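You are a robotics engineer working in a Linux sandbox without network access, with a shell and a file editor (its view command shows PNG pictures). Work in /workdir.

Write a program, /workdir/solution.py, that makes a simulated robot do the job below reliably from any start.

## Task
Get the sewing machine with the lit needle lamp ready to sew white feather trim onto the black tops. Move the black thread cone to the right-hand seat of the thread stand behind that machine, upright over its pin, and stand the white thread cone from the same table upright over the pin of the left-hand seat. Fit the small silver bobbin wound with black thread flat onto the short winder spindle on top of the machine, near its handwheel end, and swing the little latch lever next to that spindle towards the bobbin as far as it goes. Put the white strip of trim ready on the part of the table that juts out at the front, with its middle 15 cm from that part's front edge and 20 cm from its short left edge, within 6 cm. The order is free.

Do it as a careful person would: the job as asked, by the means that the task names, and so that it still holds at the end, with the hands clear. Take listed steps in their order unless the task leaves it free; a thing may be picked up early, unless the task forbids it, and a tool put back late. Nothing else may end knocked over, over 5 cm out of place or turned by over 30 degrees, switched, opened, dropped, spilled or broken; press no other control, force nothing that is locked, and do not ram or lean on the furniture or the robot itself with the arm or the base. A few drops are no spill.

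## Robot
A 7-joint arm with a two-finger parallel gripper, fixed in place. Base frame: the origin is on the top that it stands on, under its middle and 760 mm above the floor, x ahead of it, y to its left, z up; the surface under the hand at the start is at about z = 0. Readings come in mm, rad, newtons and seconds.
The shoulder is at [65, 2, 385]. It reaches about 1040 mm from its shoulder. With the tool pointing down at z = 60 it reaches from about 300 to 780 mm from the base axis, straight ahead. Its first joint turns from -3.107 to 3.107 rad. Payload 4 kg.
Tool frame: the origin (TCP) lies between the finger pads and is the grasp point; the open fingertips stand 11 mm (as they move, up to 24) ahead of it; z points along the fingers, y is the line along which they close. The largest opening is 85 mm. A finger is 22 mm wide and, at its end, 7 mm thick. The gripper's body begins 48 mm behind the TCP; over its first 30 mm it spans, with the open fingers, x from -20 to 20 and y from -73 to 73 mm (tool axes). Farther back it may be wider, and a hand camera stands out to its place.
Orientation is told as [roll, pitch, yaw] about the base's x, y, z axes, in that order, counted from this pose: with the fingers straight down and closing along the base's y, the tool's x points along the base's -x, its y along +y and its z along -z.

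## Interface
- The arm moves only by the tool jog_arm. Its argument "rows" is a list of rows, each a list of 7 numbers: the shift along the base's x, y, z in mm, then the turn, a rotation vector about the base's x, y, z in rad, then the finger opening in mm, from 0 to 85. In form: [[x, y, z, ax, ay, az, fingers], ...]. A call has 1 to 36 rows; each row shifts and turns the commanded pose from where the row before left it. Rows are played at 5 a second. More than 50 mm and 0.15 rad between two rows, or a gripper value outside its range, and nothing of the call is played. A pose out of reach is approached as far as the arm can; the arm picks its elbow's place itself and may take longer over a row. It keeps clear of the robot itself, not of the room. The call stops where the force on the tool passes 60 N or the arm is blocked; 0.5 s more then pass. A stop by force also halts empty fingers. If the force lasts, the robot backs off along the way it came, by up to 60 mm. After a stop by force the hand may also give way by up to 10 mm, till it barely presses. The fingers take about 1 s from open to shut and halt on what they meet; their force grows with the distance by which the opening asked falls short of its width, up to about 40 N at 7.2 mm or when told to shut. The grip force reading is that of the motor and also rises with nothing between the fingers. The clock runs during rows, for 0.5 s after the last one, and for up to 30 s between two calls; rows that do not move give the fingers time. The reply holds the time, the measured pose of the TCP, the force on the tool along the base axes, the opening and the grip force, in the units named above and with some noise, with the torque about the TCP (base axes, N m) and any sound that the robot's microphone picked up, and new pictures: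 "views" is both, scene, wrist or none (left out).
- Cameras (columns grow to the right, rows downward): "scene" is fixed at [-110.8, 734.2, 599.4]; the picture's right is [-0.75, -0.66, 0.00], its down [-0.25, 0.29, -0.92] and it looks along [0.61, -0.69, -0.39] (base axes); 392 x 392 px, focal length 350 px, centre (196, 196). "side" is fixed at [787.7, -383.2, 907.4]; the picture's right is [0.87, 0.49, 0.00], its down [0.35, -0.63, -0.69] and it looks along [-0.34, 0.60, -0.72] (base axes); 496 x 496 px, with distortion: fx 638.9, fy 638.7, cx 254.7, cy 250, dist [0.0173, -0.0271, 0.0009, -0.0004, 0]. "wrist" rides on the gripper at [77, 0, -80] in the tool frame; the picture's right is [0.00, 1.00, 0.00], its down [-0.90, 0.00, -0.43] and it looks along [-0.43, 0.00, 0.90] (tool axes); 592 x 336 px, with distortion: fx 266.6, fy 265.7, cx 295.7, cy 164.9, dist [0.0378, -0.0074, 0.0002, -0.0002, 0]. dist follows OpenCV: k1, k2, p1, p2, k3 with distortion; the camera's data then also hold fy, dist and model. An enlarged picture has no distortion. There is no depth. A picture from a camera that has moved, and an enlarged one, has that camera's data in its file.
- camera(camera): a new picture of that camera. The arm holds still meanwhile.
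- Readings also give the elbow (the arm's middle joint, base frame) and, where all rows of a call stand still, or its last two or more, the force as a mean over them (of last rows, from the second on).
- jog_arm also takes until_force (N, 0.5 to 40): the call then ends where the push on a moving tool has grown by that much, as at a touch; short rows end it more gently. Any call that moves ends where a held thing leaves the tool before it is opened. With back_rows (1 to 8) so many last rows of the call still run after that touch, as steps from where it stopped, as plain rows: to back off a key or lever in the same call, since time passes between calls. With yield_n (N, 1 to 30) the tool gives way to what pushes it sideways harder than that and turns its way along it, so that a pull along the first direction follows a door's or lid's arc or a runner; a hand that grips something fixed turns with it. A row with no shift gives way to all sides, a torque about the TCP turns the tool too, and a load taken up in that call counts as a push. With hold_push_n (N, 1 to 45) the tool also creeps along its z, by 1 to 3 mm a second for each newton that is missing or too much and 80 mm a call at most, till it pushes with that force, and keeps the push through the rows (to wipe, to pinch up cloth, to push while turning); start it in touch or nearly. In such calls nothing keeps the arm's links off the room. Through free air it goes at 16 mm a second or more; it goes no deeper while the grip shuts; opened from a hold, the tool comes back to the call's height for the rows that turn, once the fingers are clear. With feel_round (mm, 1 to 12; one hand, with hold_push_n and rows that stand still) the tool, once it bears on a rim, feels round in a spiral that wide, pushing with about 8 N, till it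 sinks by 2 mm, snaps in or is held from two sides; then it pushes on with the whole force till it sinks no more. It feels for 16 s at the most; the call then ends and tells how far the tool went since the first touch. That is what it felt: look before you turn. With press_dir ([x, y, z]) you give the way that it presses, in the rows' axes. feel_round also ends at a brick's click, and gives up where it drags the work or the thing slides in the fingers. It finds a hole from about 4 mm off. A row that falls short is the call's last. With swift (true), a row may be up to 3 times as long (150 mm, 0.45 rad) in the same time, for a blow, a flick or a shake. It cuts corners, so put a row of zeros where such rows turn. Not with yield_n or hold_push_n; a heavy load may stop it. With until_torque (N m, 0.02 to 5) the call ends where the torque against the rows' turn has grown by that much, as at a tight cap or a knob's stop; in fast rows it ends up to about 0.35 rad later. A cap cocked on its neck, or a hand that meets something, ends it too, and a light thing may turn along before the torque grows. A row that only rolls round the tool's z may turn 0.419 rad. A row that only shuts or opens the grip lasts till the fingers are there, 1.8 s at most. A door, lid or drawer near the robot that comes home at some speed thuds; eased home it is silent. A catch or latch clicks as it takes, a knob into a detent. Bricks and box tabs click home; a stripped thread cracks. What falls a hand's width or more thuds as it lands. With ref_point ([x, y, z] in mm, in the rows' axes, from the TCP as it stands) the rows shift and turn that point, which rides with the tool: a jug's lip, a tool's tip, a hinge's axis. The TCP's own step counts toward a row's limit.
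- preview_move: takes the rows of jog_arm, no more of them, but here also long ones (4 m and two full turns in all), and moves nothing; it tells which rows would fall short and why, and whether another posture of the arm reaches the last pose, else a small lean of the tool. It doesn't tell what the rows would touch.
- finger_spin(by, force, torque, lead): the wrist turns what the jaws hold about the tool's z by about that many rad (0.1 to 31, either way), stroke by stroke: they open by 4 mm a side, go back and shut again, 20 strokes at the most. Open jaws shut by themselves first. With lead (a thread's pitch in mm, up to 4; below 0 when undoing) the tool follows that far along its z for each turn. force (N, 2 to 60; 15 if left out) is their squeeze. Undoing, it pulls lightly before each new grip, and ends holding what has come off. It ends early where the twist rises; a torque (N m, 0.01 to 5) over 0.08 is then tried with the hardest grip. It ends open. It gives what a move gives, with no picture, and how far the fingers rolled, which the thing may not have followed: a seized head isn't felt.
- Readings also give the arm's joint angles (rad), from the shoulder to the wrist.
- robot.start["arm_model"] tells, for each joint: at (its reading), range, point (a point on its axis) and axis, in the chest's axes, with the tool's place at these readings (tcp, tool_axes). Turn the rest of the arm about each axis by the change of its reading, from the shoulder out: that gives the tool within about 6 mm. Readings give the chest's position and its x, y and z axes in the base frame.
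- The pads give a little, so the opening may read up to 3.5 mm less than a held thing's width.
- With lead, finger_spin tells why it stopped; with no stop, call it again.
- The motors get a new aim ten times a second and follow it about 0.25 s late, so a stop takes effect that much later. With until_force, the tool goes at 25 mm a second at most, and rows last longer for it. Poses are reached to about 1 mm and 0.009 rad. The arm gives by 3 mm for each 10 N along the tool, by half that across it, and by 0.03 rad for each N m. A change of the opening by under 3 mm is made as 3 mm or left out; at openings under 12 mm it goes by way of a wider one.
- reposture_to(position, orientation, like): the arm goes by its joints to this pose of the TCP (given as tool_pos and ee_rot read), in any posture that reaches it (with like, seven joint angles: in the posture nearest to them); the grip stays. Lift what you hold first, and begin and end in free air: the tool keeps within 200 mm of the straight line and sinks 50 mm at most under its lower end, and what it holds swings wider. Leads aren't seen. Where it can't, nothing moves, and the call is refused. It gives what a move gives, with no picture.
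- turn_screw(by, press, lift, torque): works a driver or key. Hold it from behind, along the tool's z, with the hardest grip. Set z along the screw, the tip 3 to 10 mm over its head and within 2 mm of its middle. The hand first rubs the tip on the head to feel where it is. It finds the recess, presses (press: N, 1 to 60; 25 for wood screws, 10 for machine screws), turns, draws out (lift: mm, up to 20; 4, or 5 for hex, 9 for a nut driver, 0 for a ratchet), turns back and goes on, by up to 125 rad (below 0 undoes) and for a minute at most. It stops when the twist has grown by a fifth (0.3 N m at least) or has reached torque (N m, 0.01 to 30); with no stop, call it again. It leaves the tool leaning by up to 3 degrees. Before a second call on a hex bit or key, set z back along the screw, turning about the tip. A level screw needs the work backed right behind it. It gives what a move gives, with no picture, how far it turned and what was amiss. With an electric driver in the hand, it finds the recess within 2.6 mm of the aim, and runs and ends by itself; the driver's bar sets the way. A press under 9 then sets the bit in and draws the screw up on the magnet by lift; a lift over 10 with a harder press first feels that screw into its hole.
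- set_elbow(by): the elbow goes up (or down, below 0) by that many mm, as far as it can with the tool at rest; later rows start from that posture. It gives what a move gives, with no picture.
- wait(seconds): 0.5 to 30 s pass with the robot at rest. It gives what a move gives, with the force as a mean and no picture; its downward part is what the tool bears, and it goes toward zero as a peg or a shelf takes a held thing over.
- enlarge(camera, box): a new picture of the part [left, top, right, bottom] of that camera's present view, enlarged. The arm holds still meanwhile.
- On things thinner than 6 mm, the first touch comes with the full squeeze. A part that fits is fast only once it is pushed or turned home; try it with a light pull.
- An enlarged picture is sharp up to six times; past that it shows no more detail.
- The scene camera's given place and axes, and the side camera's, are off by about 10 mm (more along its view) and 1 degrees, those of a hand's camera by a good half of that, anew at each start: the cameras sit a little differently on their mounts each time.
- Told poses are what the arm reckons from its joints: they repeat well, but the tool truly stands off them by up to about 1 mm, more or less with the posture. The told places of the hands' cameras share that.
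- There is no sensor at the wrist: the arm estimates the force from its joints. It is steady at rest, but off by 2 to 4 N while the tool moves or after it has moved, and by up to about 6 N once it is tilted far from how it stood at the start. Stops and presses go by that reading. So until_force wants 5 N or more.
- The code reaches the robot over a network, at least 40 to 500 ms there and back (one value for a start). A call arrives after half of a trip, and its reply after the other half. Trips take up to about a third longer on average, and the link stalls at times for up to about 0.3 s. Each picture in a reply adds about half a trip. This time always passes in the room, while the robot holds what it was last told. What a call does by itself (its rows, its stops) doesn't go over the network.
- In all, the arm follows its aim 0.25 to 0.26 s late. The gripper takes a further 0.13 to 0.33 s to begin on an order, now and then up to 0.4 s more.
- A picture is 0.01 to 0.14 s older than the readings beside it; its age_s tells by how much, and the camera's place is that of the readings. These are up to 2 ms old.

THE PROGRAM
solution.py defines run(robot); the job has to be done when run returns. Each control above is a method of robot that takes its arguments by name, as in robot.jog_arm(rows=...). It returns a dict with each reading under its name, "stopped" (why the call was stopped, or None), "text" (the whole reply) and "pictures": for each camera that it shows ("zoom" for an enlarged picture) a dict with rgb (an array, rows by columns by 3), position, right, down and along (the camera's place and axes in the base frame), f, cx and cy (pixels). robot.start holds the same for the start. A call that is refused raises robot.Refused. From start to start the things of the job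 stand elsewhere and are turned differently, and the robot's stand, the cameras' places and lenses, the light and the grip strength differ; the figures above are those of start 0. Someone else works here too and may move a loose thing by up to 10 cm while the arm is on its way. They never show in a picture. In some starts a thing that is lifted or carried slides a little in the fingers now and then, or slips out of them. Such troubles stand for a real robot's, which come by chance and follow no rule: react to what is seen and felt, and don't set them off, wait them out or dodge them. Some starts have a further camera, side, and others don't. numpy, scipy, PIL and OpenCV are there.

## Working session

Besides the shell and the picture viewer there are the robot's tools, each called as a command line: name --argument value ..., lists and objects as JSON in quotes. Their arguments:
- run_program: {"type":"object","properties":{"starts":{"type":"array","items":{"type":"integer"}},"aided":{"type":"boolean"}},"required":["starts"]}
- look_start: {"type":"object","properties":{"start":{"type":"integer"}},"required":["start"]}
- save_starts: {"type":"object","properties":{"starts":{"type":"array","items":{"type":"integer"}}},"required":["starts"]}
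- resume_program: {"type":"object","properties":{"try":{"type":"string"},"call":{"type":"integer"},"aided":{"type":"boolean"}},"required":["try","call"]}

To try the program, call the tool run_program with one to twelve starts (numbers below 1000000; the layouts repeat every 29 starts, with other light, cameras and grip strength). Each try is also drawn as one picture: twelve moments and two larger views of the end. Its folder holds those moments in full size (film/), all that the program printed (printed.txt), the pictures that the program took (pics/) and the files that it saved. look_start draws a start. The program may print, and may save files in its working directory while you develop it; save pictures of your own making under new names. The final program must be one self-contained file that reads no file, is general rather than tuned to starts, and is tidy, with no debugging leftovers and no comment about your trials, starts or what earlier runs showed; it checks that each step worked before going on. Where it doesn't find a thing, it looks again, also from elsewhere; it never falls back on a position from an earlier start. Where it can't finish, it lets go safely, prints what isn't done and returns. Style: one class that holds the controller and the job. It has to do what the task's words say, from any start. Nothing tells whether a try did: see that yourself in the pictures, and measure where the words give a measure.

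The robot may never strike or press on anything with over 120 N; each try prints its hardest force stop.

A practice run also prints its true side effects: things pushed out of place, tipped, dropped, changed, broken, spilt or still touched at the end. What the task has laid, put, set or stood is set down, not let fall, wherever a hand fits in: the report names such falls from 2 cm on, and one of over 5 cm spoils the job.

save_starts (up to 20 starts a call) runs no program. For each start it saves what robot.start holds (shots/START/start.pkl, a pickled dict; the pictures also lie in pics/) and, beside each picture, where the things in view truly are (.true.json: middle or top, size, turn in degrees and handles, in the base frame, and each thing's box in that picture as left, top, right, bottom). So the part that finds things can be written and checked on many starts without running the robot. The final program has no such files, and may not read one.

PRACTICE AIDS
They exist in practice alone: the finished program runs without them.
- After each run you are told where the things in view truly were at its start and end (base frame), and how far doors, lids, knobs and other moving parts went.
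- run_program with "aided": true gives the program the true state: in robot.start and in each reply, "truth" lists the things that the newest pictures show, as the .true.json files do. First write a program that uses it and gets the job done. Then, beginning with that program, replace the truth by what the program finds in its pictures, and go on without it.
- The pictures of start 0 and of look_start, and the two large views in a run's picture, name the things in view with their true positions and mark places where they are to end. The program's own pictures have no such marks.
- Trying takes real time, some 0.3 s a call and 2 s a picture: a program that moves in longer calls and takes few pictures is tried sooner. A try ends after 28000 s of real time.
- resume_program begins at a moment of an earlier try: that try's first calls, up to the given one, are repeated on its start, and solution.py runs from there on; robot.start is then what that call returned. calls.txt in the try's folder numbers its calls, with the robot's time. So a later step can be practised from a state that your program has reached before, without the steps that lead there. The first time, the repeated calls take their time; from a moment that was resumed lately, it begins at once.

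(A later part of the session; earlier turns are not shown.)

run_program --starts '[101,102,103,104,105,106,107,108,109,110,111,112]' --aided true

```text
start 101: the program ran to its end; ended at 279 s after 179 calls; force stops 0; side effects: none; picture: runs/047_start101/film.png
truly, at the start (base frame, mm): thread cone middle [725.0, 32.0, 318.0], turned -135.0 degrees; thread stand second seat top [583.0, -67.0, 260.0], turned -135.0 degrees; thread cone middle [365.0, 288.0, 58.0], turned 7.0 degrees; thread stand first seat top [725.0, 32.0, 260.0], turned -135.0 degrees; bobbin middle [387.0, 429.0, 5.0], turned 101.0 degrees; winder spindle top [647.0, 272.0, 226.0], turned -135.0 degrees; bobbin winder latch middle [629.0, 248.0, 233.0], turned to 0.0 degrees (shut 0.0, open 26.0); feather trim middle [212.0, 141.0, 1.0], its own corners [[114.0, 222.0, 1.0], [296.0, 46.0, 2.0], [315.0, 70.0, 1.0], [137.0, 241.0, 1.0]], 100% lying open; sewing table front strip top [134.0, 120.0, 0.0], turned -135.0 degrees; power switch middle [561.0, 277.0, 176.0], turned to 14.0 degrees (shut -14.0, open 14.0); needle lamp button middle [585.0, 300.0, 176.0], slid to -0.0 (shut 0.0, open 3.0); winder spindle middle [647.0, 272.0, 225.0], turned to 0.0 degrees (shut 0.0, open 360.0); sew button middle [606.0, 321.0, 176.0], slid to -0.0 (shut 0.0, open 3.0); handwheel middle [547.0, 172.0, 150.0], turned to 0.0 degrees (shut 0.0, open 360.0); stitch length dial middle [582.0, 295.0, 98.0], turned to 0.0 degrees (shut -90.0, open 90.0)
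truly, at the end (base frame, mm): thread cone middle [584.0, -67.0, 318.0], turned -134.0 degrees; thread stand second seat top [583.0, -67.0, 260.0], turned -135.0 degrees; thread cone middle [728.0, 30.0, 318.0], turned 10.0 degrees; thread stand first seat top [725.0, 32.0, 260.0], turned -135.0 degrees; bobbin middle [647.0, 272.0, 231.0], turned 110.0 degrees; winder spindle top [647.0, 272.0, 226.0], turned -135.0 degrees; bobbin winder latch middle [635.0, 251.0, 233.0], turned to 26.0 degrees (shut 0.0, open 26.0); feather trim middle [459.0, 413.0, 1.0], its own corners [[373.0, 320.0, 1.0], [559.0, 489.0, 1.0], [537.0, 510.0, 1.0], [356.0, 344.0, 1.0]], 100% lying open; sewing table front strip top [134.0, 120.0, 0.0], turned -135.0 degrees; sew button middle [606.0, 321.0, 176.0], slid to -0.0 (shut 0.0, open 3.0); needle lamp button middle [585.0, 300.0, 176.0], slid to -0.0 (shut 0.0, open 3.0); power switch middle [561.0, 277.0, 176.0], turned to 14.0 degrees (shut -14.0, open 14.0); winder spindle middle [647.0, 272.0, 225.0], turned to 25.8 degrees (shut 0.0, open 360.0); stitch length dial middle [582.0, 295.0, 98.0], turned to 0.0 degrees (shut -90.0, open 90.0); handwheel middle [547.0, 172.0, 150.0], turned to 0.0 degrees (shut 0.0, open 360.0); reverse lever middle [552.0, 297.0, 56.0], turned to -0.0 degrees (shut 0.0, open 24.0)
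truly, parts that move: bobbin winder latch turns from 0 (shut) to 26 (open) degrees: 0 at the start, 0 to 26 on the way, 26 at the end; power switch turns from -14 (shut) to 14 (open) degrees: 14 at the start, 14 to 14 on the way, 14 at the end; needle lamp button slides from 0 (shut) to 3 (open) mm: -0 at the start, -0 to -0 on the way, -0 at the end; winder spindle turns from 0 (shut) to 360 (open) degrees: 0 at the start, 0 to 26.9 on the way, 25.8 at the end; sew button slides from 0 (shut) to 3 (open) mm: -0 at the start, -0 to -0 on the way, -0 at the end; handwheel turns from 0 (shut) to 360 (open) degrees: 0 at the start, 0 to 0 on the way, 0 at the end; stitch length dial turns from -90 (shut) to 90 (open) degrees: 0 at the start, 0 to 0 on the way, 0 at the end; pre-tension knob turns from 0 (shut) to 180 (open) degrees: 90 at the start, 90 to 90 on the way, 90 at the end
the white cone: it slipped out of the fingers
The machine is ready.
 278.1 mount [-0.2  0.9  1.8] [-0.2 -0.1  0.3] winder [648.1 272.7 226.1] seats {'right': [584.2, -67.0, 259.9], 'left': [725.4, 32.3, 260.5]} cpu 13

start 102: the program ran to its end; ended at 265 s after 167 calls; force stops 0; side effects: none; picture: runs/047_start102/film.png
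truly, at the start (base frame, mm): thread cone middle [725.0, 32.0, 318.0], turned -135.0 degrees; thread stand second seat top [583.0, -67.0, 260.0], turned -135.0 degrees; thread cone middle [405.0, 301.0, 58.0], turned 109.0 degrees; thread stand first seat top [725.0, 32.0, 260.0], turned -135.0 degrees; bobbin middle [427.0, 403.0, 5.0], turned -92.0 degrees; winder spindle top [647.0, 272.0, 226.0], turned -135.0 degrees; bobbin winder latch middle [629.0, 248.0, 233.0], turned to 0.0 degrees (shut 0.0, open 26.0); feather trim middle [212.0, 141.0, 1.0], its own corners [[114.0, 222.0, 1.0], [296.0, 46.0, 2.0], [315.0, 70.0, 1.0], [137.0, 241.0, 1.0]], 100% lying open; sewing table front strip top [134.0, 120.0, 0.0], turned -135.0 degrees; handwheel middle [547.0, 172.0, 150.0], turned to 0.0 degrees (shut 0.0, open 360.0); winder spindle middle [647.0, 272.0, 225.0], turned to 0.0 degrees (shut 0.0, open 360.0); power switch middle [561.0, 277.0, 176.0], turned to 14.0 degrees (shut -14.0, open 14.0); needle lamp button middle [585.0, 300.0, 176.0], slid to -0.0 (shut 0.0, open 3.0); sew button middle [606.0, 321.0, 176.0], slid to -0.0 (shut 0.0, open 3.0)
truly, at the end (base frame, mm): thread cone middle [581.0, -67.0, 318.0], turned -135.0 degrees; thread stand second seat top [583.0, -67.0, 260.0], turned -135.0 degrees; thread cone middle [725.0, 31.0, 318.0], turned 107.0 degrees; thread stand first seat top [725.0, 32.0, 260.0], turned -135.0 degrees; bobbin middle [647.0, 272.0, 231.0], turned -92.0 degrees; winder spindle top [647.0, 272.0, 226.0], turned -135.0 degrees; bobbin winder latch middle [635.0, 251.0, 233.0], turned to 26.0 degrees (shut 0.0, open 26.0); feather trim middle [456.0, 414.0, 1.0], its own corners [[368.0, 324.0, 1.0], [559.0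, 486.0, 1.0], [538.0, 508.0, 1.0], [351.0, 348.0, 1.0]], 100% lying open; sewing table front strip top [134.0, 120.0, 0.0], turned -135.0 degrees; sew button middle [606.0, 321.0, 176.0], slid to -0.0 (shut 0.0, open 3.0); needle lamp button middle [585.0, 300.0, 176.0], slid to -0.0 (shut 0.0, open 3.0); power switch middle [561.0, 277.0, 176.0], turned to 14.0 degrees (shut -14.0, open 14.0); winder spindle middle [647.0, 272.0, 225.0], turned to -0.9 degrees (shut 0.0, open 360.0); stitch length dial middle [582.0, 295.0, 98.0], turned to 0.0 degrees (shut -90.0, open 90.0); pre-tension knob middle [760.0, 462.0, 188.0], turned to 90.0 degrees (shut 0.0, open 180.0); handwheel middle [547.0, 172.0, 150.0], turned to 0.0 degrees (shut 0.0, open 360.0)
truly, parts that move: bobbin winder latch turns from 0 (shut) to 26 (open) degrees: 0 at the start, 0 to 26 on the way, 26 at the end; handwheel turns from 0 (shut) to 360 (open) degrees: 0 at the start, 0 to 0 on the way, 0 at the end; winder spindle turns from 0 (shut) to 360 (open) degrees: 0 at the start, -0.9 to 0 on the way, -0.9 at the end; power switch turns from -14 (shut) to 14 (open) degrees: 14 at the start, 14 to 14 on the way, 14 at the end; needle lamp button slides from 0 (shut) to 3 (open) mm: -0 at the start, -0 to -0 on the way, -0 at the end; sew button slides from 0 (shut) to 3 (open) mm: -0 at the start, -0 to -0 on the way, -0 at the end; stitch length dial turns from -90 (shut) to 90 (open) degrees: 0 at the start, 0 to 0 on the way, 0 at the end; reverse lever turns from 0 (shut) to 24 (open) degrees: -0 at the start, -0 to -0 on the way, -0 at the end
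the white cone: it slipped out of the fingers
The machine is ready.
 264.4 mount [3.1 1.  3.4] [0.5 0.4 0.3] winder [645.8 272.2 226.6] seats {'right': [581.5, -67.4, 260.2], 'left': [723.2, 31.8, 260.4]} cpu 12

start 103: the program ran to its end; ended at 226 s after 157 calls; force stops 0; side effects: none; picture: runs/047_start103/film.png
truly, at the start (base frame, mm): thread cone middle [725.0, 32.0, 318.0], turned -135.0 degrees; thread stand second seat top [583.0, -67.0, 260.0], turned -135.0 degrees; thread cone middle [386.0, 280.0, 58.0], turned -23.0 degrees; thread stand first seat top [725.0, 32.0, 260.0], turned -135.0 degrees; bobbin middle [443.0, 361.0, 5.0], turned 3.0 degrees; winder spindle top [647.0, 272.0, 226.0], turned -135.0 degrees; bobbin winder latch middle [629.0, 248.0, 233.0], turned to 0.0 degrees (shut 0.0, open 26.0); feather trim middle [212.0, 141.0, 1.0], its own corners [[114.0, 222.0, 1.0], [296.0, 46.0, 2.0], [315.0, 70.0, 1.0], [137.0, 241.0, 1.0]], 100% lying open; sewing table front strip top [134.0, 120.0, 0.0], turned -135.0 degrees; power switch middle [561.0, 277.0, 176.0], turned to 14.0 degrees (shut -14.0, open 14.0); winder spindle middle [647.0, 272.0, 225.0], turned to 0.0 degrees (shut 0.0, open 360.0); needle lamp button middle [585.0, 300.0, 176.0], slid to -0.0 (shut 0.0, open 3.0); sew button middle [606.0, 321.0, 176.0], slid to -0.0 (shut 0.0, open 3.0); handwheel middle [547.0, 172.0, 150.0], turned to 0.0 degrees (shut 0.0, open 360.0)
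truly, at the end (base frame, mm): thread cone middle [584.0, -69.0, 318.0], turned -135.0 degrees; thread stand second seat top [583.0, -67.0, 260.0], turned -135.0 degrees; thread cone middle [725.0, 31.0, 318.0], turned -23.0 degrees; thread stand first seat top [725.0, 32.0, 260.0], turned -135.0 degrees; bobbin middle [647.0, 273.0, 231.0], turned 3.0 degrees; winder spindle top [647.0, 272.0, 226.0], turned -135.0 degrees; bobbin winder latch middle [635.0, 251.0, 233.0], turned to 26.0 degrees (shut 0.0, open 26.0); feather trim middle [456.0, 415.0, 1.0], its own corners [[372.0, 321.0, 1.0], [556.0, 493.0, 1.0], [534.0, 513.0, 1.0], [353.0, 345.0, 1.0]], 100% lying open; sewing table front strip top [134.0, 120.0, 0.0], turned -135.0 degrees; sew button middle [606.0, 321.0, 176.0], slid to -0.0 (shut 0.0, open 3.0); needle lamp button middle [585.0, 300.0, 176.0], slid to -0.0 (shut 0.0, open 3.0); power switch middle [561.0, 277.0, 176.0], turned to 14.0 degrees (shut -14.0, open 14.0); winder spindle middle [647.0, 272.0, 225.0], turned to 2.3 degrees (shut 0.0, open 360.0); stitch length dial middle [582.0, 295.0, 98.0], turned to 0.0 degrees (shut -90.0, open 90.0); pre-tension knob middle [760.0, 462.0, 188.0], turned to 90.0 degrees (shut 0.0, open 180.0); handwheel middle [547.0, 172.0, 150.0], turned to 0.0 degrees (shut 0.0, open 360.0)
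truly, parts that move: bobbin winder latch turns from 0 (shut) to 26 (open) degrees: 0 at the start, 0 to 26 on the way, 26 at the end; power switch turns from -14 (shut) to 14 (open) degrees: 14 at the start, 14 to 14 on the way, 14 at the end; winder spindle turns from 0 (shut) to 360 (open) degrees: 0 at the start, 0 to 2.3 on the way, 2.3 at the end; needle lamp button slides from 0 (shut) to 3 (open) mm: -0 at the start, -0 to -0 on the way, -0 at the end; sew button slides from 0 (shut) to 3 (open) mm: -0 at the start, -0 to -0 on the way, -0 at the end; handwheel turns from 0 (shut) to 360 (open) degrees: 0 at the start, 0 to 0 on the way, 0 at the end; stitch length dial turns from -90 (shut) to 90 (open) degrees: 0 at the start, 0 to 0 on the way, 0 at the end; reverse lever turns from 0 (shut) to 24 (open) degrees: -0 at the start, -0 to -0 on the way, -0 at the end
The machine is ready.
 225.8 mount [  4.3   6.9 -13.5] [-0.1 -0.1  0. ] winder [646.4 272.5 227. ] seats {'right': [582.7, -66.9, 260.5], 'left': [724.1, 32.3, 260.6]} cpu 12

start 104: the program ran to its end; ended at 285 s after 155 calls; force stops 0; side effects: none; picture: runs/047_start104/film.png
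truly, at the start (base frame, mm): thread cone middle [725.0, 32.0, 318.0], turned -135.0 degrees; thread stand second seat top [583.0, -67.0, 260.0], turned -135.0 degrees; thread cone middle [286.0, 385.0, 58.0], turned -63.0 degrees; thread stand first seat top [725.0, 32.0, 260.0], turned -135.0 degrees; bobbin middle [374.0, 443.0, 5.0], turned -10.0 degrees; winder spindle top [647.0, 272.0, 226.0], turned -135.0 degrees; bobbin winder latch middle [629.0, 248.0, 233.0], turned to 0.0 degrees (shut 0.0, open 26.0); feather trim middle [212.0, 141.0, 1.0], its own corners [[114.0, 222.0, 1.0], [296.0, 46.0, 2.0], [315.0, 70.0, 1.0], [137.0, 241.0, 1.0]], 100% lying open; sewing table front strip top [134.0, 120.0, 0.0], turned -135.0 degrees
truly, at the end (base frame, mm): thread cone middle [585.0, -68.0, 318.0], turned -135.0 degrees; thread stand second seat top [583.0, -67.0, 260.0], turned -135.0 degrees; thread cone middle [726.0, 31.0, 318.0], turned -63.0 degrees; thread stand first seat top [725.0, 32.0, 260.0], turned -135.0 degrees; bobbin middle [647.0, 272.0, 231.0], turned -21.0 degrees; winder spindle top [647.0, 272.0, 226.0], turned -135.0 degrees; bobbin winder latch middle [635.0, 251.0, 233.0], turned to 26.0 degrees (shut 0.0, open 26.0); feather trim middle [458.0, 412.0, 1.0], its own corners [[372.0, 319.0, 1.0], [558.0, 489.0, 1.0], [536.0, 509.0, 1.0], [355.0, 343.0, 1.0]], 100% lying open; sewing table front strip top [134.0, 120.0, 0.0], turned -135.0 degrees; sew button middle [606.0, 321.0, 176.0], slid to -0.0 (shut 0.0, open 3.0); needle lamp button middle [585.0, 300.0, 176.0], slid to -0.0 (shut 0.0, open 3.0); power switch middle [561.0, 277.0, 176.0], turned to 14.0 degrees (shut -14.0, open 14.0); winder spindle middle [647.0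, 272.0, 225.0], turned to 1.7 degrees (shut 0.0, open 360.0); stitch length dial middle [582.0, 295.0, 98.0], turned to 0.0 degrees (shut -90.0, open 90.0); pre-tension knob middle [760.0, 462.0, 188.0], turned to 90.0 degrees (shut 0.0, open 180.0); handwheel middle [547.0, 172.0, 150.0], turned to 0.0 degrees (shut 0.0, open 360.0)
truly, parts that move: bobbin winder latch turns from 0 (shut) to 26 (open) degrees: 0 at the start, 0 to 26 on the way, 26 at the end; power switch turns from -14 (shut) to 14 (open) degrees: 14 at the start, 14 to 14 on the way, 14 at the end; handwheel turns from 0 (shut) to 360 (open) degrees: 0 at the start, 0 to 0 on the way, 0 at the end; winder spindle turns from 0 (shut) to 360 (open) degrees: 0 at the start, 0 to 1.7 on the way, 1.7 at the end; needle lamp button slides from 0 (shut) to 3 (open) mm: -0 at the start, -0 to -0 on the way, -0 at the end; sew button slides from 0 (shut) to 3 (open) mm: -0 at the start, -0 to -0 on the way, -0 at the end; stitch length dial turns from -90 (shut) to 90 (open) degrees: 0 at the start, 0 to 0 on the way, 0 at the end; reverse lever turns from 0 (shut) to 24 (open) degrees: -0 at the start, -0 to -0 on the way, -0 at the end
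The machine is ready.
 284.2 mount [7.1 4.  2.5] [-0.2  0.2  0. ] winder [648.3 272.9 227. ] seats {'right': [584.5, -67.1, 260.1], 'left': [726.1, 32.0, 259.9]} cpu 13

start 105: the program ran to its end; ended at 223 s after 152 calls; force stops 0; side effects: none; picture: runs/047_start105/film.png
truly, at the start (base frame, mm): thread cone middle [760.0, 67.0, 318.0], turned -135.0 degrees; thread stand second seat top [619.0, -32.0, 260.0], turned -135.0 degrees; thread cone middle [344.0, 366.0, 58.0], turned 64.0 degrees; thread stand first seat top [760.0, 67.0, 260.0], turned -135.0 degrees; bobbin middle [429.0, 432.0, 5.0], turned -141.0 degrees; winder spindle top [682.0, 308.0, 226.0], turned -135.0 degrees; bobbin winder latch middle [664.0, 283.0, 233.0], turned to 0.0 degrees (shut 0.0, open 26.0); feather trim middle [247.0, 177.0, 1.0], its own corners [[149.0, 257.0, 1.0], [332.0, 82.0, 2.0], [350.0, 106.0, 1.0], [172.0, 276.0, 1.0]], 100% lying open; sewing table front strip top [170.0, 156.0, 0.0], turned -135.0 degrees; power switch middle [596.0, 312.0, 176.0], turned to 14.0 degrees (shut -14.0, open 14.0); handwheel middle [582.0, 207.0, 150.0], turned to 0.0 degrees (shut 0.0, open 360.0); winder spindle middle [682.0, 308.0, 225.0], turned to 0.0 degrees (shut 0.0, open 360.0); needle lamp button middle [621.0, 335.0, 176.0], slid to -0.0 (shut 0.0, open 3.0); sew button middle [641.0, 356.0, 176.0], slid to -0.0 (shut 0.0, open 3.0)
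truly, at the end (base frame, mm): thread cone middle [619.0, -33.0, 318.0], turned -135.0 degrees; thread stand second seat top [619.0, -32.0, 260.0], turned -135.0 degrees; thread cone middle [762.0, 66.0, 318.0], turned 64.0 degrees; thread stand first seat top [760.0, 67.0, 260.0], turned -135.0 degrees; bobbin middle [682.0, 308.0, 231.0], turned -142.0 degrees; winder spindle top [682.0, 308.0, 226.0], turned -135.0 degrees; bobbin winder latch middle [670.0, 286.0, 233.0], turned to 26.0 degrees (shut 0.0, open 26.0); feather trim middle [494.0, 454.0, 1.0], its own corners [[407.0, 363.0, 1.0], [595.0, 530.0, 1.0], [573.0, 551.0, 1.0], [390.0, 388.0, 1.0]], 100% lying open; sewing table front strip top [170.0, 156.0, 0.0], turned -135.0 degrees; power switch middle [596.0, 312.0, 176.0], turned to 14.0 degrees (shut -14.0, open 14.0); needle lamp button middle [621.0, 335.0, 176.0], slid to -0.0 (shut 0.0, open 3.0); sew button middle [641.0, 356.0, 176.0], slid to -0.0 (shut 0.0, open 3.0); winder spindle middle [682.0, 308.0, 225.0], turned to 1.4 degrees (shut 0.0, open 360.0); handwheel middle [582.0, 207.0, 150.0], turned to 0.0 degrees (shut 0.0, open 360.0); stitch length dial middle [617.0, 331.0, 98.0], turned to 0.0 degrees (shut -90.0, open 90.0); reverse lever middle [588.0, 332.0, 56.0], turned to -0.0 degrees (shut 0.0, open 24.0)
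truly, parts that move: bobbin winder latch turns from 0 (shut) to 26 (open) degrees: 0 at the start, 0 to 26 on the way, 26 at the end; power switch turns from -14 (shut) to 14 (open) degrees: 14 at the start, 14 to 14 on the way, 14 at the end; handwheel turns from 0 (shut) to 360 (open) degrees: 0 at the start, 0 to 0 on the way, 0 at the end; winder spindle turns from 0 (shut) to 360 (open) degrees: 0 at the start, 0 to 1.9 on the way, 1.4 at the end; needle lamp button slides from 0 (shut) to 3 (open) mm: -0 at the start, -0 to -0 on the way, -0 at the end; sew button slides from 0 (shut) to 3 (open) mm: -0 at the start, -0 to -0 on the way, -0 at the end; stitch length dial turns from -90 (shut) to 90 (open) degrees: 0 at the start, 0 to 0 on the way, 0 at the end; pre-tension knob turns from 0 (shut) to 180 (open) degrees: 90 at the start, 90 to 90 on the way, 90 at the end
The machine is ready.
 222.9 mount [ 3.2 -0.5 -1. ] [-0.7 -0.2 -0.4] winder [681.8 307.6 226.2] seats {'right': [618.6, -32.5, 259.7], 'left': [760.1, 67.3, 260.0]} cpu 12

start 106: the program ran to its end; ended at 306 s after 182 calls; force stops 0; side effects: none; picture: runs/047_start106/film.png
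truly, at the start (base frame, mm): thread cone middle [725.0, 32.0, 318.0], turned -135.0 degrees; thread stand second seat top [583.0, -67.0, 260.0], turned -135.0 degrees; thread cone middle [371.0, 325.0, 58.0], turned 157.0 degrees; thread stand first seat top [725.0, 32.0, 260.0], turned -135.0 degrees; bobbin middle [482.0, 371.0, 5.0], turned -167.0 degrees; winder spindle top [647.0, 272.0, 226.0], turned -135.0 degrees; bobbin winder latch middle [629.0, 248.0, 233.0], turned to 0.0 degrees (shut 0.0, open 26.0); feather trim middle [212.0, 141.0, 1.0], its own corners [[114.0, 222.0, 1.0], [296.0, 46.0, 2.0], [315.0, 70.0, 1.0], [137.0, 241.0, 1.0]], 100% lying open; sewing table front strip top [134.0, 120.0, 0.0], turned -135.0 degrees; power switch middle [561.0, 277.0, 176.0], turned to 14.0 degrees (shut -14.0, open 14.0); winder spindle middle [647.0, 272.0, 225.0], turned to 0.0 degrees (shut 0.0, open 360.0); needle lamp button middle [585.0, 300.0, 176.0], slid to -0.0 (shut 0.0, open 3.0); handwheel middle [547.0, 172.0, 150.0], turned to 0.0 degrees (shut 0.0, open 360.0); sew button middle [606.0, 321.0, 176.0], slid to -0.0 (shut 0.0, open 3.0); stitch length dial middle [582.0, 295.0, 98.0], turned to 0.0 degrees (shut -90.0, open 90.0)
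truly, at the end (base frame, mm): thread cone middle [583.0, -69.0, 318.0], turned -135.0 degrees; thread stand second seat top [583.0, -67.0, 260.0], turned -135.0 degrees; thread cone middle [725.0, 31.0, 318.0], turned 157.0 degrees; bobbin middle [647.0, 272.0, 231.0], turned -166.0 degrees; winder spindle top [647.0, 272.0, 226.0], turned -135.0 degrees; bobbin winder latch middle [635.0, 251.0, 233.0], turned to 26.0 degrees (shut 0.0, open 26.0); feather trim middle [458.0, 413.0, 1.0], its own corners [[372.0, 321.0, 1.0], [559.0, 489.0, 1.0], [537.0, 509.0, 1.0], [354.0, 345.0, 1.0]], 100% lying open; sewing table front strip top [134.0, 120.0, 0.0], turned -135.0 degrees; sew button middle [606.0, 321.0, 176.0], slid to -0.0 (shut 0.0, open 3.0); needle lamp button middle [585.0, 300.0, 176.0], slid to -0.0 (shut 0.0, open 3.0); power switch middle [561.0, 277.0, 176.0], turned to 14.0 degrees (shut -14.0, open 14.0); winder spindle middle [647.0, 272.0, 225.0], turned to 16.1 degrees (shut 0.0, open 360.0); stitch length dial middle [582.0, 295.0, 98.0], turned to 0.0 degrees (shut -90.0, open 90.0); pre-tension knob middle [760.0, 462.0, 188.0], turned to 90.0 degrees (shut 0.0, open 180.0); handwheel middle [547.0, 172.0, 150.0], turned to 0.0 degrees (shut 0.0, open 360.0); reverse lever middle [552.0, 297.0, 56.0], turned to -0.0 degrees (shut 0.0, open 24.0)
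truly, parts that move: bobbin winder latch turns from 0 (shut) to 26 (open) degrees: 0 at the start, 0 to 26 on the way, 26 at the end; power switch turns from -14 (shut) to 14 (open) degrees: 14 at the start, 14 to 14 on the way, 14 at the end; winder spindle turns from 0 (shut) to 360 (open) degrees: 0 at the start, 0 to 16.1 on the way, 16.1 at the end; needle lamp button slides from 0 (shut) to 3 (open) mm: -0 at the start, -0 to -0 on the way, -0 at the end; handwheel turns from 0 (shut) to 360 (open) degrees: 0 at the start, 0 to 0 on the way, 0 at the end; sew button slides from 0 (shut) to 3 (open) mm: -0 at the start, -0 to -0 on the way, -0 at the end; stitch length dial turns from -90 (shut) to 90 (open) degrees: 0 at the start, 0 to 0 on the way, 0 at the end; pre-tension knob turns from 0 (shut) to 180 (open) degrees: 90 at the start, 90 to 90 on the way, 90 at the end
the black cone: it slipped out of the fingers
the white cone: it slipped out of the fingers
The machine is ready.
 304.9 mount [-8.   2.4  4.1] [-0.3  0.3  0.1] winder [647.6 270.8 227. ] seats {'right': [582.4, -68.2, 261.1], 'left': [724.6, 30.5, 260.6]} cpu 13

start 107: the program ran to its end; ended at 222 s after 154 calls; force stops 0; side effects: none; picture: runs/047_start107/film.png
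truly, at the start (base frame, mm): thread cone middle [725.0, 32.0, 318.0], turned -135.0 degrees; thread stand second seat top [583.0, -67.0, 260.0], turned -135.0 degrees; thread cone middle [421.0, 296.0, 58.0], turned 0.0 degrees; thread stand first seat top [725.0, 32.0, 260.0], turned -135.0 degrees; bobbin middle [380.0, 430.0, 5.0], turned -91.0 degrees; winder spindle top [647.0, 272.0, 226.0], turned -135.0 degrees; bobbin winder latch middle [629.0, 248.0, 233.0], turned to 0.0 degrees (shut 0.0, open 26.0); feather trim middle [212.0, 141.0, 1.0], its own corners [[114.0, 222.0, 1.0], [296.0, 46.0, 2.0], [315.0, 70.0, 1.0], [137.0, 241.0, 1.0]], 100% lying open; sewing table front strip top [134.0, 120.0, 0.0], turned -135.0 degrees; handwheel middle [547.0, 172.0, 150.0], turned to 0.0 degrees (shut 0.0, open 360.0); winder spindle middle [647.0, 272.0, 225.0], turned to 0.0 degrees (shut 0.0, open 360.0); power switch middle [561.0, 277.0, 176.0], turned to 14.0 degrees (shut -14.0, open 14.0); needle lamp button middle [585.0, 300.0, 176.0], slid to -0.0 (shut 0.0, open 3.0); sew button middle [606.0, 321.0, 176.0], slid to -0.0 (shut 0.0, open 3.0)
truly, at the end (base frame, mm): thread cone middle [579.0, -64.0, 318.0], turned -135.0 degrees; thread stand second seat top [583.0, -67.0, 260.0], turned -135.0 degrees; thread cone middle [724.0, 31.0, 318.0], turned 1.0 degrees; thread stand first seat top [725.0, 32.0, 260.0], turned -135.0 degrees; bobbin middle [647.0, 273.0, 231.0], turned -105.0 degrees; winder spindle top [647.0, 272.0, 226.0], turned -135.0 degrees; bobbin winder latch middle [635.0, 251.0, 233.0], turned to 26.0 degrees (shut 0.0, open 26.0); feather trim middle [453.0, 412.0, 1.0], its own corners [[371.0, 316.0, 1.0], [552.0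, 492.0, 1.0], [529.0, 512.0, 1.0], [352.0, 339.0, 1.0]], 100% lying open; sewing table front strip top [134.0, 120.0, 0.0], turned -135.0 degrees; sew button middle [606.0, 321.0, 176.0], slid to -0.0 (shut 0.0, open 3.0); needle lamp button middle [585.0, 300.0, 176.0], slid to -0.0 (shut 0.0, open 3.0); power switch middle [561.0, 277.0, 176.0], turned to 14.0 degrees (shut -14.0, open 14.0); winder spindle middle [647.0, 272.0, 225.0], turned to -0.6 degrees (shut 0.0, open 360.0); stitch length dial middle [582.0, 295.0, 98.0], turned to 0.0 degrees (shut -90.0, open 90.0); pre-tension knob middle [760.0, 462.0, 188.0], turned to 90.0 degrees (shut 0.0, open 180.0); handwheel middle [547.0, 172.0, 150.0], turned to 0.0 degrees (shut 0.0, open 360.0)
truly, parts that move: bobbin winder latch turns from 0 (shut) to 26 (open) degrees: 0 at the start, 0 to 26 on the way, 26 at the end; handwheel turns from 0 (shut) to 360 (open) degrees: 0 at the start, 0 to 0 on the way, 0 at the end; winder spindle turns from 0 (shut) to 360 (open) degrees: 0 at the start, -0.6 to 0 on the way, -0.6 at the end; power switch turns from -14 (shut) to 14 (open) degrees: 14 at the start, 14 to 14 on the way, 14 at the end; needle lamp button slides from 0 (shut) to 3 (open) mm: -0 at the start, -0 to -0 on the way, -0 at the end; sew button slides from 0 (shut) to 3 (open) mm: -0 at the start, -0 to -0 on the way, -0 at the end; stitch length dial turns from -90 (shut) to 90 (open) degrees: 0 at the start, 0 to 0 on the way, 0 at the end; pre-tension knob turns from 0 (shut) to 180 (open) degrees: 90 at the start, 90 to 90 on the way, 90 at the end
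The machine is ready.
 221.6 mount [-2.8 -4.3 -6.8] [ 0.5  0.1 -0.3] winder [646.9 271.  227.2] seats {'right': [582.6, -68.9, 259.7], 'left': [724.3, 30.4, 260.3]} cpu 12

start 108: the program ran to its end; ended at 283 s after 190 calls; force stops 0; side effects: none; picture: runs/047_start108/film.png
truly, at the start (base frame, mm): thread cone middle [725.0, 32.0, 318.0], turned -135.0 degrees; thread stand second seat top [583.0, -67.0, 260.0], turned -135.0 degrees; thread cone middle [377.0, 285.0, 58.0], turned 149.0 degrees; thread stand first seat top [725.0, 32.0, 260.0], turned -135.0 degrees; bobbin middle [467.0, 347.0, 5.0], turned -36.0 degrees; winder spindle top [647.0, 272.0, 226.0], turned -135.0 degrees; bobbin winder latch middle [629.0, 248.0, 233.0], turned to 0.0 degrees (shut 0.0, open 26.0); feather trim middle [212.0, 141.0, 1.0], its own corners [[114.0, 222.0, 1.0], [296.0, 46.0, 2.0], [315.0, 70.0, 1.0], [137.0, 241.0, 1.0]], 100% lying open; sewing table front strip top [134.0, 120.0, 0.0], turned -135.0 degrees; handwheel middle [547.0, 172.0, 150.0], turned to 0.0 degrees (shut 0.0, open 360.0)
truly, at the end (base frame, mm): thread cone middle [586.0, -71.0, 318.0], turned -136.0 degrees; thread stand second seat top [583.0, -67.0, 260.0], turned -135.0 degrees; thread cone middle [726.0, 30.0, 318.0], turned 149.0 degrees; thread stand first seat top [725.0, 32.0, 260.0], turned -135.0 degrees; bobbin middle [647.0, 273.0, 231.0], turned -32.0 degrees; winder spindle top [647.0, 272.0, 226.0], turned -135.0 degrees; bobbin winder latch middle [635.0, 251.0, 233.0], turned to 26.0 degrees (shut 0.0, open 26.0); feather trim middle [456.0, 411.0, 1.0], its own corners [[366.0, 323.0, 1.0], [562.0, 479.0, 1.0], [541.0,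 501.0, 1.0], [350.0, 348.0, 1.0]], 100% lying open; sewing table front strip top [134.0, 120.0, 0.0], turned -135.0 degrees; sew button middle [606.0, 321.0, 176.0], slid to -0.0 (shut 0.0, open 3.0); needle lamp button middle [585.0, 300.0, 176.0], slid to -0.0 (shut 0.0, open 3.0); power switch middle [561.0, 277.0, 176.0], turned to 14.0 degrees (shut -14.0, open 14.0); winder spindle middle [647.0, 272.0, 225.0], turned to -1.8 degrees (shut 0.0, open 360.0); stitch length dial middle [582.0, 295.0, 98.0], turned to 0.0 degrees (shut -90.0, open 90.0); pre-tension knob middle [760.0, 462.0, 188.0], turned to 90.0 degrees (shut 0.0, open 180.0); handwheel middle [547.0, 172.0, 150.0], turned to 0.0 degrees (shut 0.0, open 360.0)
truly, parts that move: bobbin winder latch turns from 0 (shut) to 26 (open) degrees: 0 at the start, 0 to 26 on the way, 26 at the end; handwheel turns from 0 (shut) to 360 (open) degrees: 0 at the start, 0 to 0 on the way, 0 at the end; power switch turns from -14 (shut) to 14 (open) degrees: 14 at the start, 14 to 14 on the way, 14 at the end; winder spindle turns from 0 (shut) to 360 (open) degrees: 0 at the start, -1.8 to 0 on the way, -1.8 at the end; needle lamp button slides from 0 (shut) to 3 (open) mm: -0 at the start, -0 to -0 on the way, -0 at the end; sew button slides from 0 (shut) to 3 (open) mm: -0 at the start, -0 to -0 on the way, -0 at the end; stitch length dial turns from -90 (shut) to 90 (open) degrees: 0 at the start, 0 to 0 on the way, 0 at the end; pre-tension knob turns from 0 (shut) to 180 (open) degrees: 90 at the start, 90 to 90 on the way, 90 at the end
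the white cone: it slipped out of the fingers
the bobbin: it is no longer where it was
The machine is ready.
 282.5 mount [ 4.4 -1.1 -1. ] [-0.  -0.3 -0.5] winder [647.7 270.5 225.4] seats {'right': [583.3, -69.4, 259.4], 'left': [725.6, 29.2, 258.7]} cpu 17

start 109: the program ran to its end; ended at 289 s after 164 calls; force stops 0; side effects: none; picture: runs/047_start109/film.png
truly, at the start (base frame, mm): thread cone middle [760.0, 67.0, 318.0], turned -135.0 degrees; thread stand second seat top [619.0, -32.0, 260.0], turned -135.0 degrees; thread cone middle [380.0, 307.0, 58.0], turned -171.0 degrees; thread stand first seat top [760.0, 67.0, 260.0], turned -135.0 degrees; bobbin middle [456.0, 400.0, 5.0], turned -168.0 degrees; winder spindle top [682.0, 308.0, 226.0], turned -135.0 degrees; bobbin winder latch middle [664.0, 283.0, 233.0], turned to 0.0 degrees (shut 0.0, open 26.0); feather trim middle [248.0, 177.0, 1.0], its own corners [[149.0, 257.0, 1.0], [332.0, 82.0, 2.0], [350.0, 105.0, 1.0], [172.0, 276.0, 1.0]], 100% lying open; sewing table front strip top [170.0, 156.0, 0.0], turned -135.0 degrees
truly, at the end (base frame, mm): thread cone middle [618.0, -34.0, 318.0], turned -135.0 degrees; thread stand second seat top [619.0, -32.0, 260.0], turned -135.0 degrees; thread cone middle [761.0, 66.0, 318.0], turned -169.0 degrees; thread stand first seat top [760.0, 67.0, 260.0], turned -135.0 degrees; bobbin middle [682.0, 308.0, 231.0], turned -166.0 degrees; winder spindle top [682.0, 308.0, 226.0], turned -135.0 degrees; bobbin winder latch middle [670.0, 286.0, 233.0], turned to 26.0 degrees (shut 0.0, open 26.0); feather trim middle [493.0, 451.0, 1.0], its own corners [[409.0, 356.0, 1.0], [592.0, 530.0, 1.0], [569.0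, 550.0, 1.0], [390.0, 380.0, 1.0]], 100% lying open; sewing table front strip top [170.0, 156.0, 0.0], turned -135.0 degrees; power switch middle [596.0, 312.0, 176.0], turned to 14.0 degrees (shut -14.0, open 14.0); needle lamp button middle [621.0, 335.0, 176.0], slid to -0.0 (shut 0.0, open 3.0); sew button middle [641.0, 356.0, 176.0], slid to -0.0 (shut 0.0, open 3.0); winder spindle middle [682.0, 308.0, 225.0], turned to -3.2 degrees (shut 0.0, open 360.0); handwheel middle [582.0, 207.0, 150.0], turned to 0.0 degrees (shut 0.0, open 360.0); stitch length dial middle [617.0, 331.0, 98.0], turned to 0.0 degrees (shut -90.0, open 90.0); reverse lever middle [588.0, 332.0, 56.0], turned to -0.0 degrees (shut 0.0, open 24.0)
truly, parts that move: bobbin winder latch turns from 0 (shut) to 26 (open) degrees: 0 at the start, 0 to 26 on the way, 26 at the end; handwheel turns from 0 (shut) to 360 (open) degrees: 0 at the start, 0 to 0 on the way, 0 at the end; power switch turns from -14 (shut) to 14 (open) degrees: 14 at the start, 14 to 14 on the way, 14 at the end; winder spindle turns from 0 (shut) to 360 (open) degrees: 0 at the start, -3.2 to 0 on the way, -3.2 at the end; needle lamp button slides from 0 (shut) to 3 (open) mm: -0 at the start, -0 to -0 on the way, -0 at the end; sew button slides from 0 (shut) to 3 (open) mm: -0 at the start, -0 to -0 on the way, -0 at the end; stitch length dial turns from -90 (shut) to 90 (open) degrees: 0 at the start, 0 to 0 on the way, 0 at the end; pre-tension knob turns from 0 (shut) to 180 (open) degrees: 90 at the start, 90 to 90 on the way, 90 at the end
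the black cone: it slipped out of the fingers
The machine is ready.
 288.6 mount [-2.2  0.6 -2.8] [ 0.4 -0.4  0.3] winder [681.8 306.9 227.4] seats {'right': [617.5, -32.4, 261.0], 'left': [759.8, 66.2, 260.4]} cpu 13

start 110: the program ran to its end; ended at 270 s after 155 calls; force stops 0; side effects: none; picture: runs/047_start110/film.png
truly, at the start (base frame, mm): thread cone middle [725.0, 32.0, 318.0], turned -135.0 degrees; thread stand second seat top [583.0, -67.0, 260.0], turned -135.0 degrees; thread cone middle [363.0, 332.0, 58.0], turned -156.0 degrees; thread stand first seat top [725.0, 32.0, 260.0], turned -135.0 degrees; bobbin middle [478.0, 371.0, 5.0], turned 19.0 degrees; winder spindle top [647.0, 272.0, 226.0], turned -135.0 degrees; bobbin winder latch middle [629.0, 248.0, 233.0], turned to 0.0 degrees (shut 0.0, open 26.0); feather trim middle [212.0, 141.0, 1.0], its own corners [[114.0, 222.0, 1.0], [296.0, 46.0, 2.0], [315.0, 70.0, 1.0], [137.0, 241.0, 1.0]], 100% lying open; sewing table front strip top [134.0, 120.0, 0.0], turned -135.0 degrees; handwheel middle [547.0, 172.0, 150.0], turned to 0.0 degrees (shut 0.0, open 360.0)
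truly, at the end (base frame, mm): thread cone middle [586.0, -67.0, 318.0], turned -135.0 degrees; thread stand second seat top [583.0, -67.0, 260.0], turned -135.0 degrees; thread cone middle [728.0, 30.0, 318.0], turned -153.0 degrees; thread stand first seat top [725.0, 32.0, 260.0], turned -135.0 degrees; bobbin middle [647.0, 273.0, 231.0], turned 23.0 degrees; winder spindle top [647.0, 272.0, 226.0], turned -135.0 degrees; bobbin winder latch middle [635.0, 251.0, 233.0], turned to 26.0 degrees (shut 0.0, open 26.0); feather trim middle [454.0, 414.0, 1.0], its own corners [[358.0, 334.0, 1.0], [562.0, 476.0, 1.0], [543.0, 499.0, 1.0], [344.0, 360.0, 1.0]], 100% lying open; sewing table front strip top [134.0, 120.0, 0.0], turned -135.0 degrees; sew button middle [606.0, 321.0, 176.0], slid to -0.0 (shut 0.0, open 3.0); needle lamp button middle [585.0, 300.0, 176.0], slid to -0.0 (shut 0.0, open 3.0); power switch middle [561.0, 277.0, 176.0], turned to 14.0 degrees (shut -14.0, open 14.0); winder spindle middle [647.0, 272.0, 225.0], turned to 3.4 degrees (shut 0.0, open 360.0); stitch length dial middle [582.0, 295.0, 98.0], turned to 0.0 degrees (shut -90.0, open 90.0); pre-tension knob middle [760.0, 462.0, 188.0], turned to 90.0 degrees (shut 0.0, open 180.0); handwheel middle [547.0, 172.0, 150.0], turned to 0.0 degrees (shut 0.0, open 360.0)
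truly, parts that move: bobbin winder latch turns from 0 (shut) to 26 (open) degrees: 0 at the start, 0 to 26 on the way, 26 at the end; handwheel turns from 0 (shut) to 360 (open) degrees: 0 at the start, 0 to 0 on the way, 0 at the end; power switch turns from -14 (shut) to 14 (open) degrees: 14 at the start, 14 to 14 on the way, 14 at the end; winder spindle turns from 0 (shut) to 360 (open) degrees: 0 at the start, 0 to 3.4 on the way, 3.4 at the end; needle lamp button slides from 0 (shut) to 3 (open) mm: -0 at the start, -0 to -0 on the way, -0 at the end; sew button slides from 0 (shut) to 3 (open) mm: -0 at the start, -0 to -0 on the way, -0 at the end; stitch length dial turns from -90 (shut) to 90 (open) degrees: 0 at the start, 0 to 0 on the way, 0 at the end; pre-tension knob turns from 0 (shut) to 180 (open) degrees: 90 at the start, 90 to 90 on the way, 90 at the end
The machine is ready.
 269.3 mount [-1.  -5.9  5.7] [-0.1  0.2  0.3] winder [646.7 272.8 227.8] seats {'right': [582.7, -67.5, 259.3], 'left': [724.2, 32.1, 260.6]} cpu 13

start 111: the program ran to its end; ended at 233 s after 154 calls; force stops 0; side effects: none; picture: runs/047_start111/film.png
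truly, at the start (base frame, mm): thread cone middle [725.0, 32.0, 318.0], turned -135.0 degrees; thread stand second seat top [583.0, -67.0, 260.0], turned -135.0 degrees; thread cone middle [445.0, 289.0, 58.0], turned 58.0 degrees; thread stand first seat top [725.0, 32.0, 260.0], turned -135.0 degrees; bobbin middle [387.0, 422.0, 5.0], turned -106.0 degrees; winder spindle top [647.0, 272.0, 226.0], turned -135.0 degrees; bobbin winder latch middle [629.0, 248.0, 233.0], turned to 0.0 degrees (shut 0.0, open 26.0); feather trim middle [212.0, 141.0, 1.0], its own corners [[114.0, 222.0, 1.0], [296.0, 46.0, 2.0], [315.0, 70.0, 1.0], [137.0, 241.0, 1.0]], 100% lying open; sewing table front strip top [134.0, 120.0, 0.0], turned -135.0 degrees; power switch middle [561.0, 277.0, 176.0], turned to 14.0 degrees (shut -14.0, open 14.0); winder spindle middle [647.0, 272.0, 225.0], turned to 0.0 degrees (shut 0.0, open 360.0); needle lamp button middle [585.0, 300.0, 176.0], slid to -0.0 (shut 0.0, open 3.0); handwheel middle [547.0, 172.0, 150.0], turned to 0.0 degrees (shut 0.0, open 360.0); sew button middle [606.0, 321.0, 176.0], slid to -0.0 (shut 0.0, open 3.0)
truly, at the end (base frame, mm): thread cone middle [582.0, -67.0, 318.0], turned -135.0 degrees; thread stand second seat top [583.0, -67.0, 260.0], turned -135.0 degrees; thread cone middle [726.0, 29.0, 318.0], turned 57.0 degrees; thread stand first seat top [725.0, 32.0, 260.0], turned -135.0 degrees; bobbin middle [647.0, 272.0, 231.0], turned -114.0 degrees; winder spindle top [647.0, 272.0, 226.0], turned -135.0 degrees; bobbin winder latch middle [635.0, 251.0, 233.0], turned to 26.0 degrees (shut 0.0, open 26.0); feather trim middle [456.0, 412.0, 1.0], its own corners [[370.0, 319.0, 1.0], [557.0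, 488.0, 1.0], [535.0, 509.0, 1.0], [353.0, 343.0, 1.0]], 100% lying open; sewing table front strip top [134.0, 120.0, 0.0], turned -135.0 degrees; sew button middle [606.0, 321.0, 176.0], slid to -0.0 (shut 0.0, open 3.0); needle lamp button middle [585.0, 300.0, 176.0], slid to -0.0 (shut 0.0, open 3.0); power switch middle [561.0, 277.0, 176.0], turned to 14.0 degrees (shut -14.0, open 14.0); winder spindle middle [647.0, 272.0, 225.0], turned to 1.5 degrees (shut 0.0, open 360.0); stitch length dial middle [582.0, 295.0, 98.0], turned to 0.0 degrees (shut -90.0, open 90.0); pre-tension knob middle [760.0, 462.0, 188.0], turned to 90.0 degrees (shut 0.0, open 180.0); handwheel middle [547.0, 172.0, 150.0], turned to 0.0 degrees (shut 0.0, open 360.0)
truly, parts that move: bobbin winder latch turns from 0 (shut) to 26 (open) degrees: 0 at the start, 0 to 26 on the way, 26 at the end; power switch turns from -14 (shut) to 14 (open) degrees: 14 at the start, 14 to 14 on the way, 14 at the end; winder spindle turns from 0 (shut) to 360 (open) degrees: 0 at the start, 0 to 1.5 on the way, 1.5 at the end; needle lamp button slides from 0 (shut) to 3 (open) mm: -0 at the start, -0 to -0 on the way, -0 at the end; handwheel turns from 0 (shut) to 360 (open) degrees: 0 at the start, 0 to 0 on the way, 0 at the end; sew button slides from 0 (shut) to 3 (open) mm: -0 at the start, -0 to -0 on the way, -0 at the end; stitch length dial turns from -90 (shut) to 90 (open) degrees: 0 at the start, 0 to 0 on the way, 0 at the end; pre-tension knob turns from 0 (shut) to 180 (open) degrees: 90 at the start, 90 to 90 on the way, 90 at the end
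The machine is ready.
 232.5 mount [0.2 0.2 3.2] [ 0.3 -0.2 -0. ] winder [646.1 271.7 225.9] seats {'right': [581.4, -67.2, 260.4], 'left': [722.8, 32.4, 261.3]} cpu 13

start 112: the program ran to its end; ended at 304 s after 204 calls; force stops 0; side effects: none; picture: runs/047_start112/film.png
truly, at the start (base frame, mm): thread cone middle [760.0, 67.0, 318.0], turned -135.0 degrees; thread stand second seat top [619.0, -32.0, 260.0], turned -135.0 degrees; thread cone middle [431.0, 345.0, 58.0], turned -128.0 degrees; thread stand first seat top [760.0, 67.0, 260.0], turned -135.0 degrees; bobbin middle [535.0, 352.0, 5.0], turned 158.0 degrees; winder spindle top [682.0, 308.0, 226.0], turned -135.0 degrees; bobbin winder latch middle [664.0, 283.0, 233.0], turned to 0.0 degrees (shut 0.0, open 26.0); feather trim middle [247.0, 177.0, 1.0], its own corners [[149.0, 257.0, 1.0], [332.0, 82.0, 2.0], [350.0, 106.0, 1.0], [172.0, 276.0, 1.0]], 100% lying open; sewing table front strip top [170.0, 156.0, 0.0], turned -135.0 degrees
truly, at the end (base frame, mm): thread cone middle [619.0, -32.0, 318.0], turned -135.0 degrees; thread stand second seat top [619.0, -32.0, 260.0], turned -135.0 degrees; thread cone middle [761.0, 66.0, 318.0], turned -129.0 degrees; thread stand first seat top [760.0, 67.0, 260.0], turned -135.0 degrees; bobbin middle [683.0, 308.0, 231.0], turned -111.0 degrees; winder spindle top [682.0, 308.0, 226.0], turned -135.0 degrees; bobbin winder latch middle [670.0, 286.0, 233.0], turned to 26.0 degrees (shut 0.0, open 26.0); feather trim middle [491.0, 446.0, 1.0], its own corners [[405.0, 354.0, 1.0], [593.0, 521.0, 1.0], [571.0, 542.0, 1.0], [387.0, 378.0, 1.0]], 100% lying open; sewing table front strip top [170.0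, 156.0, 0.0], turned -135.0 degrees; power switch middle [596.0, 312.0, 176.0], turned to 14.0 degrees (shut -14.0, open 14.0); needle lamp button middle [621.0, 335.0, 176.0], slid to -0.0 (shut 0.0, open 3.0); sew button middle [641.0, 356.0, 176.0], slid to -0.0 (shut 0.0, open 3.0); winder spindle middle [682.0, 308.0, 225.0], turned to 1.3 degrees (shut 0.0, open 360.0); handwheel middle [582.0, 207.0, 150.0], turned to 0.0 degrees (shut 0.0, open 360.0); stitch length dial middle [617.0, 331.0, 98.0], turned to 0.0 degrees (shut -90.0, open 90.0); reverse lever middle [588.0, 332.0, 56.0], turned to -0.0 degrees (shut 0.0, open 24.0)
truly, parts that move: bobbin winder latch turns from 0 (shut) to 26 (open) degrees: 0 at the start, 0 to 26 on the way, 26 at the end; power switch turns from -14 (shut) to 14 (open) degrees: 14 at the start, 14 to 14 on the way, 14 at the end; handwheel turns from 0 (shut) to 360 (open) degrees: 0 at the start, 0 to 0 on the way, 0 at the end; winder spindle turns from 0 (shut) to 360 (open) degrees: 0 at the start, 0 to 1.3 on the way, 1.3 at the end; sew button slides from 0 (shut) to 3 (open) mm: -0 at the start, -0 to -0 on the way, -0 at the end; needle lamp button slides from 0 (shut) to 3 (open) mm: -0 at the start, -0 to -0 on the way, -0 at the end; stitch length dial turns from -90 (shut) to 90 (open) degrees: 0 at the start, 0 to 0 on the way, 0 at the end; reverse lever turns from 0 (shut) to 24 (open) degrees: -0 at the start, -0 to -0 on the way, -0 at the end
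the black cone: it slipped out of the fingers
the black cone: it slipped out of the fingers
the bobbin: it slipped out of the fingers
The machine is ready.
 303.9 mount [-4.8 -1.6 -3.9] [ 0.6  0.9 -0.1] winder [682.7 308.  226.3] seats {'right': [619.4, -31.9, 259.9], 'left': [760.5, 67.8, 260.3]} cpu 16
```

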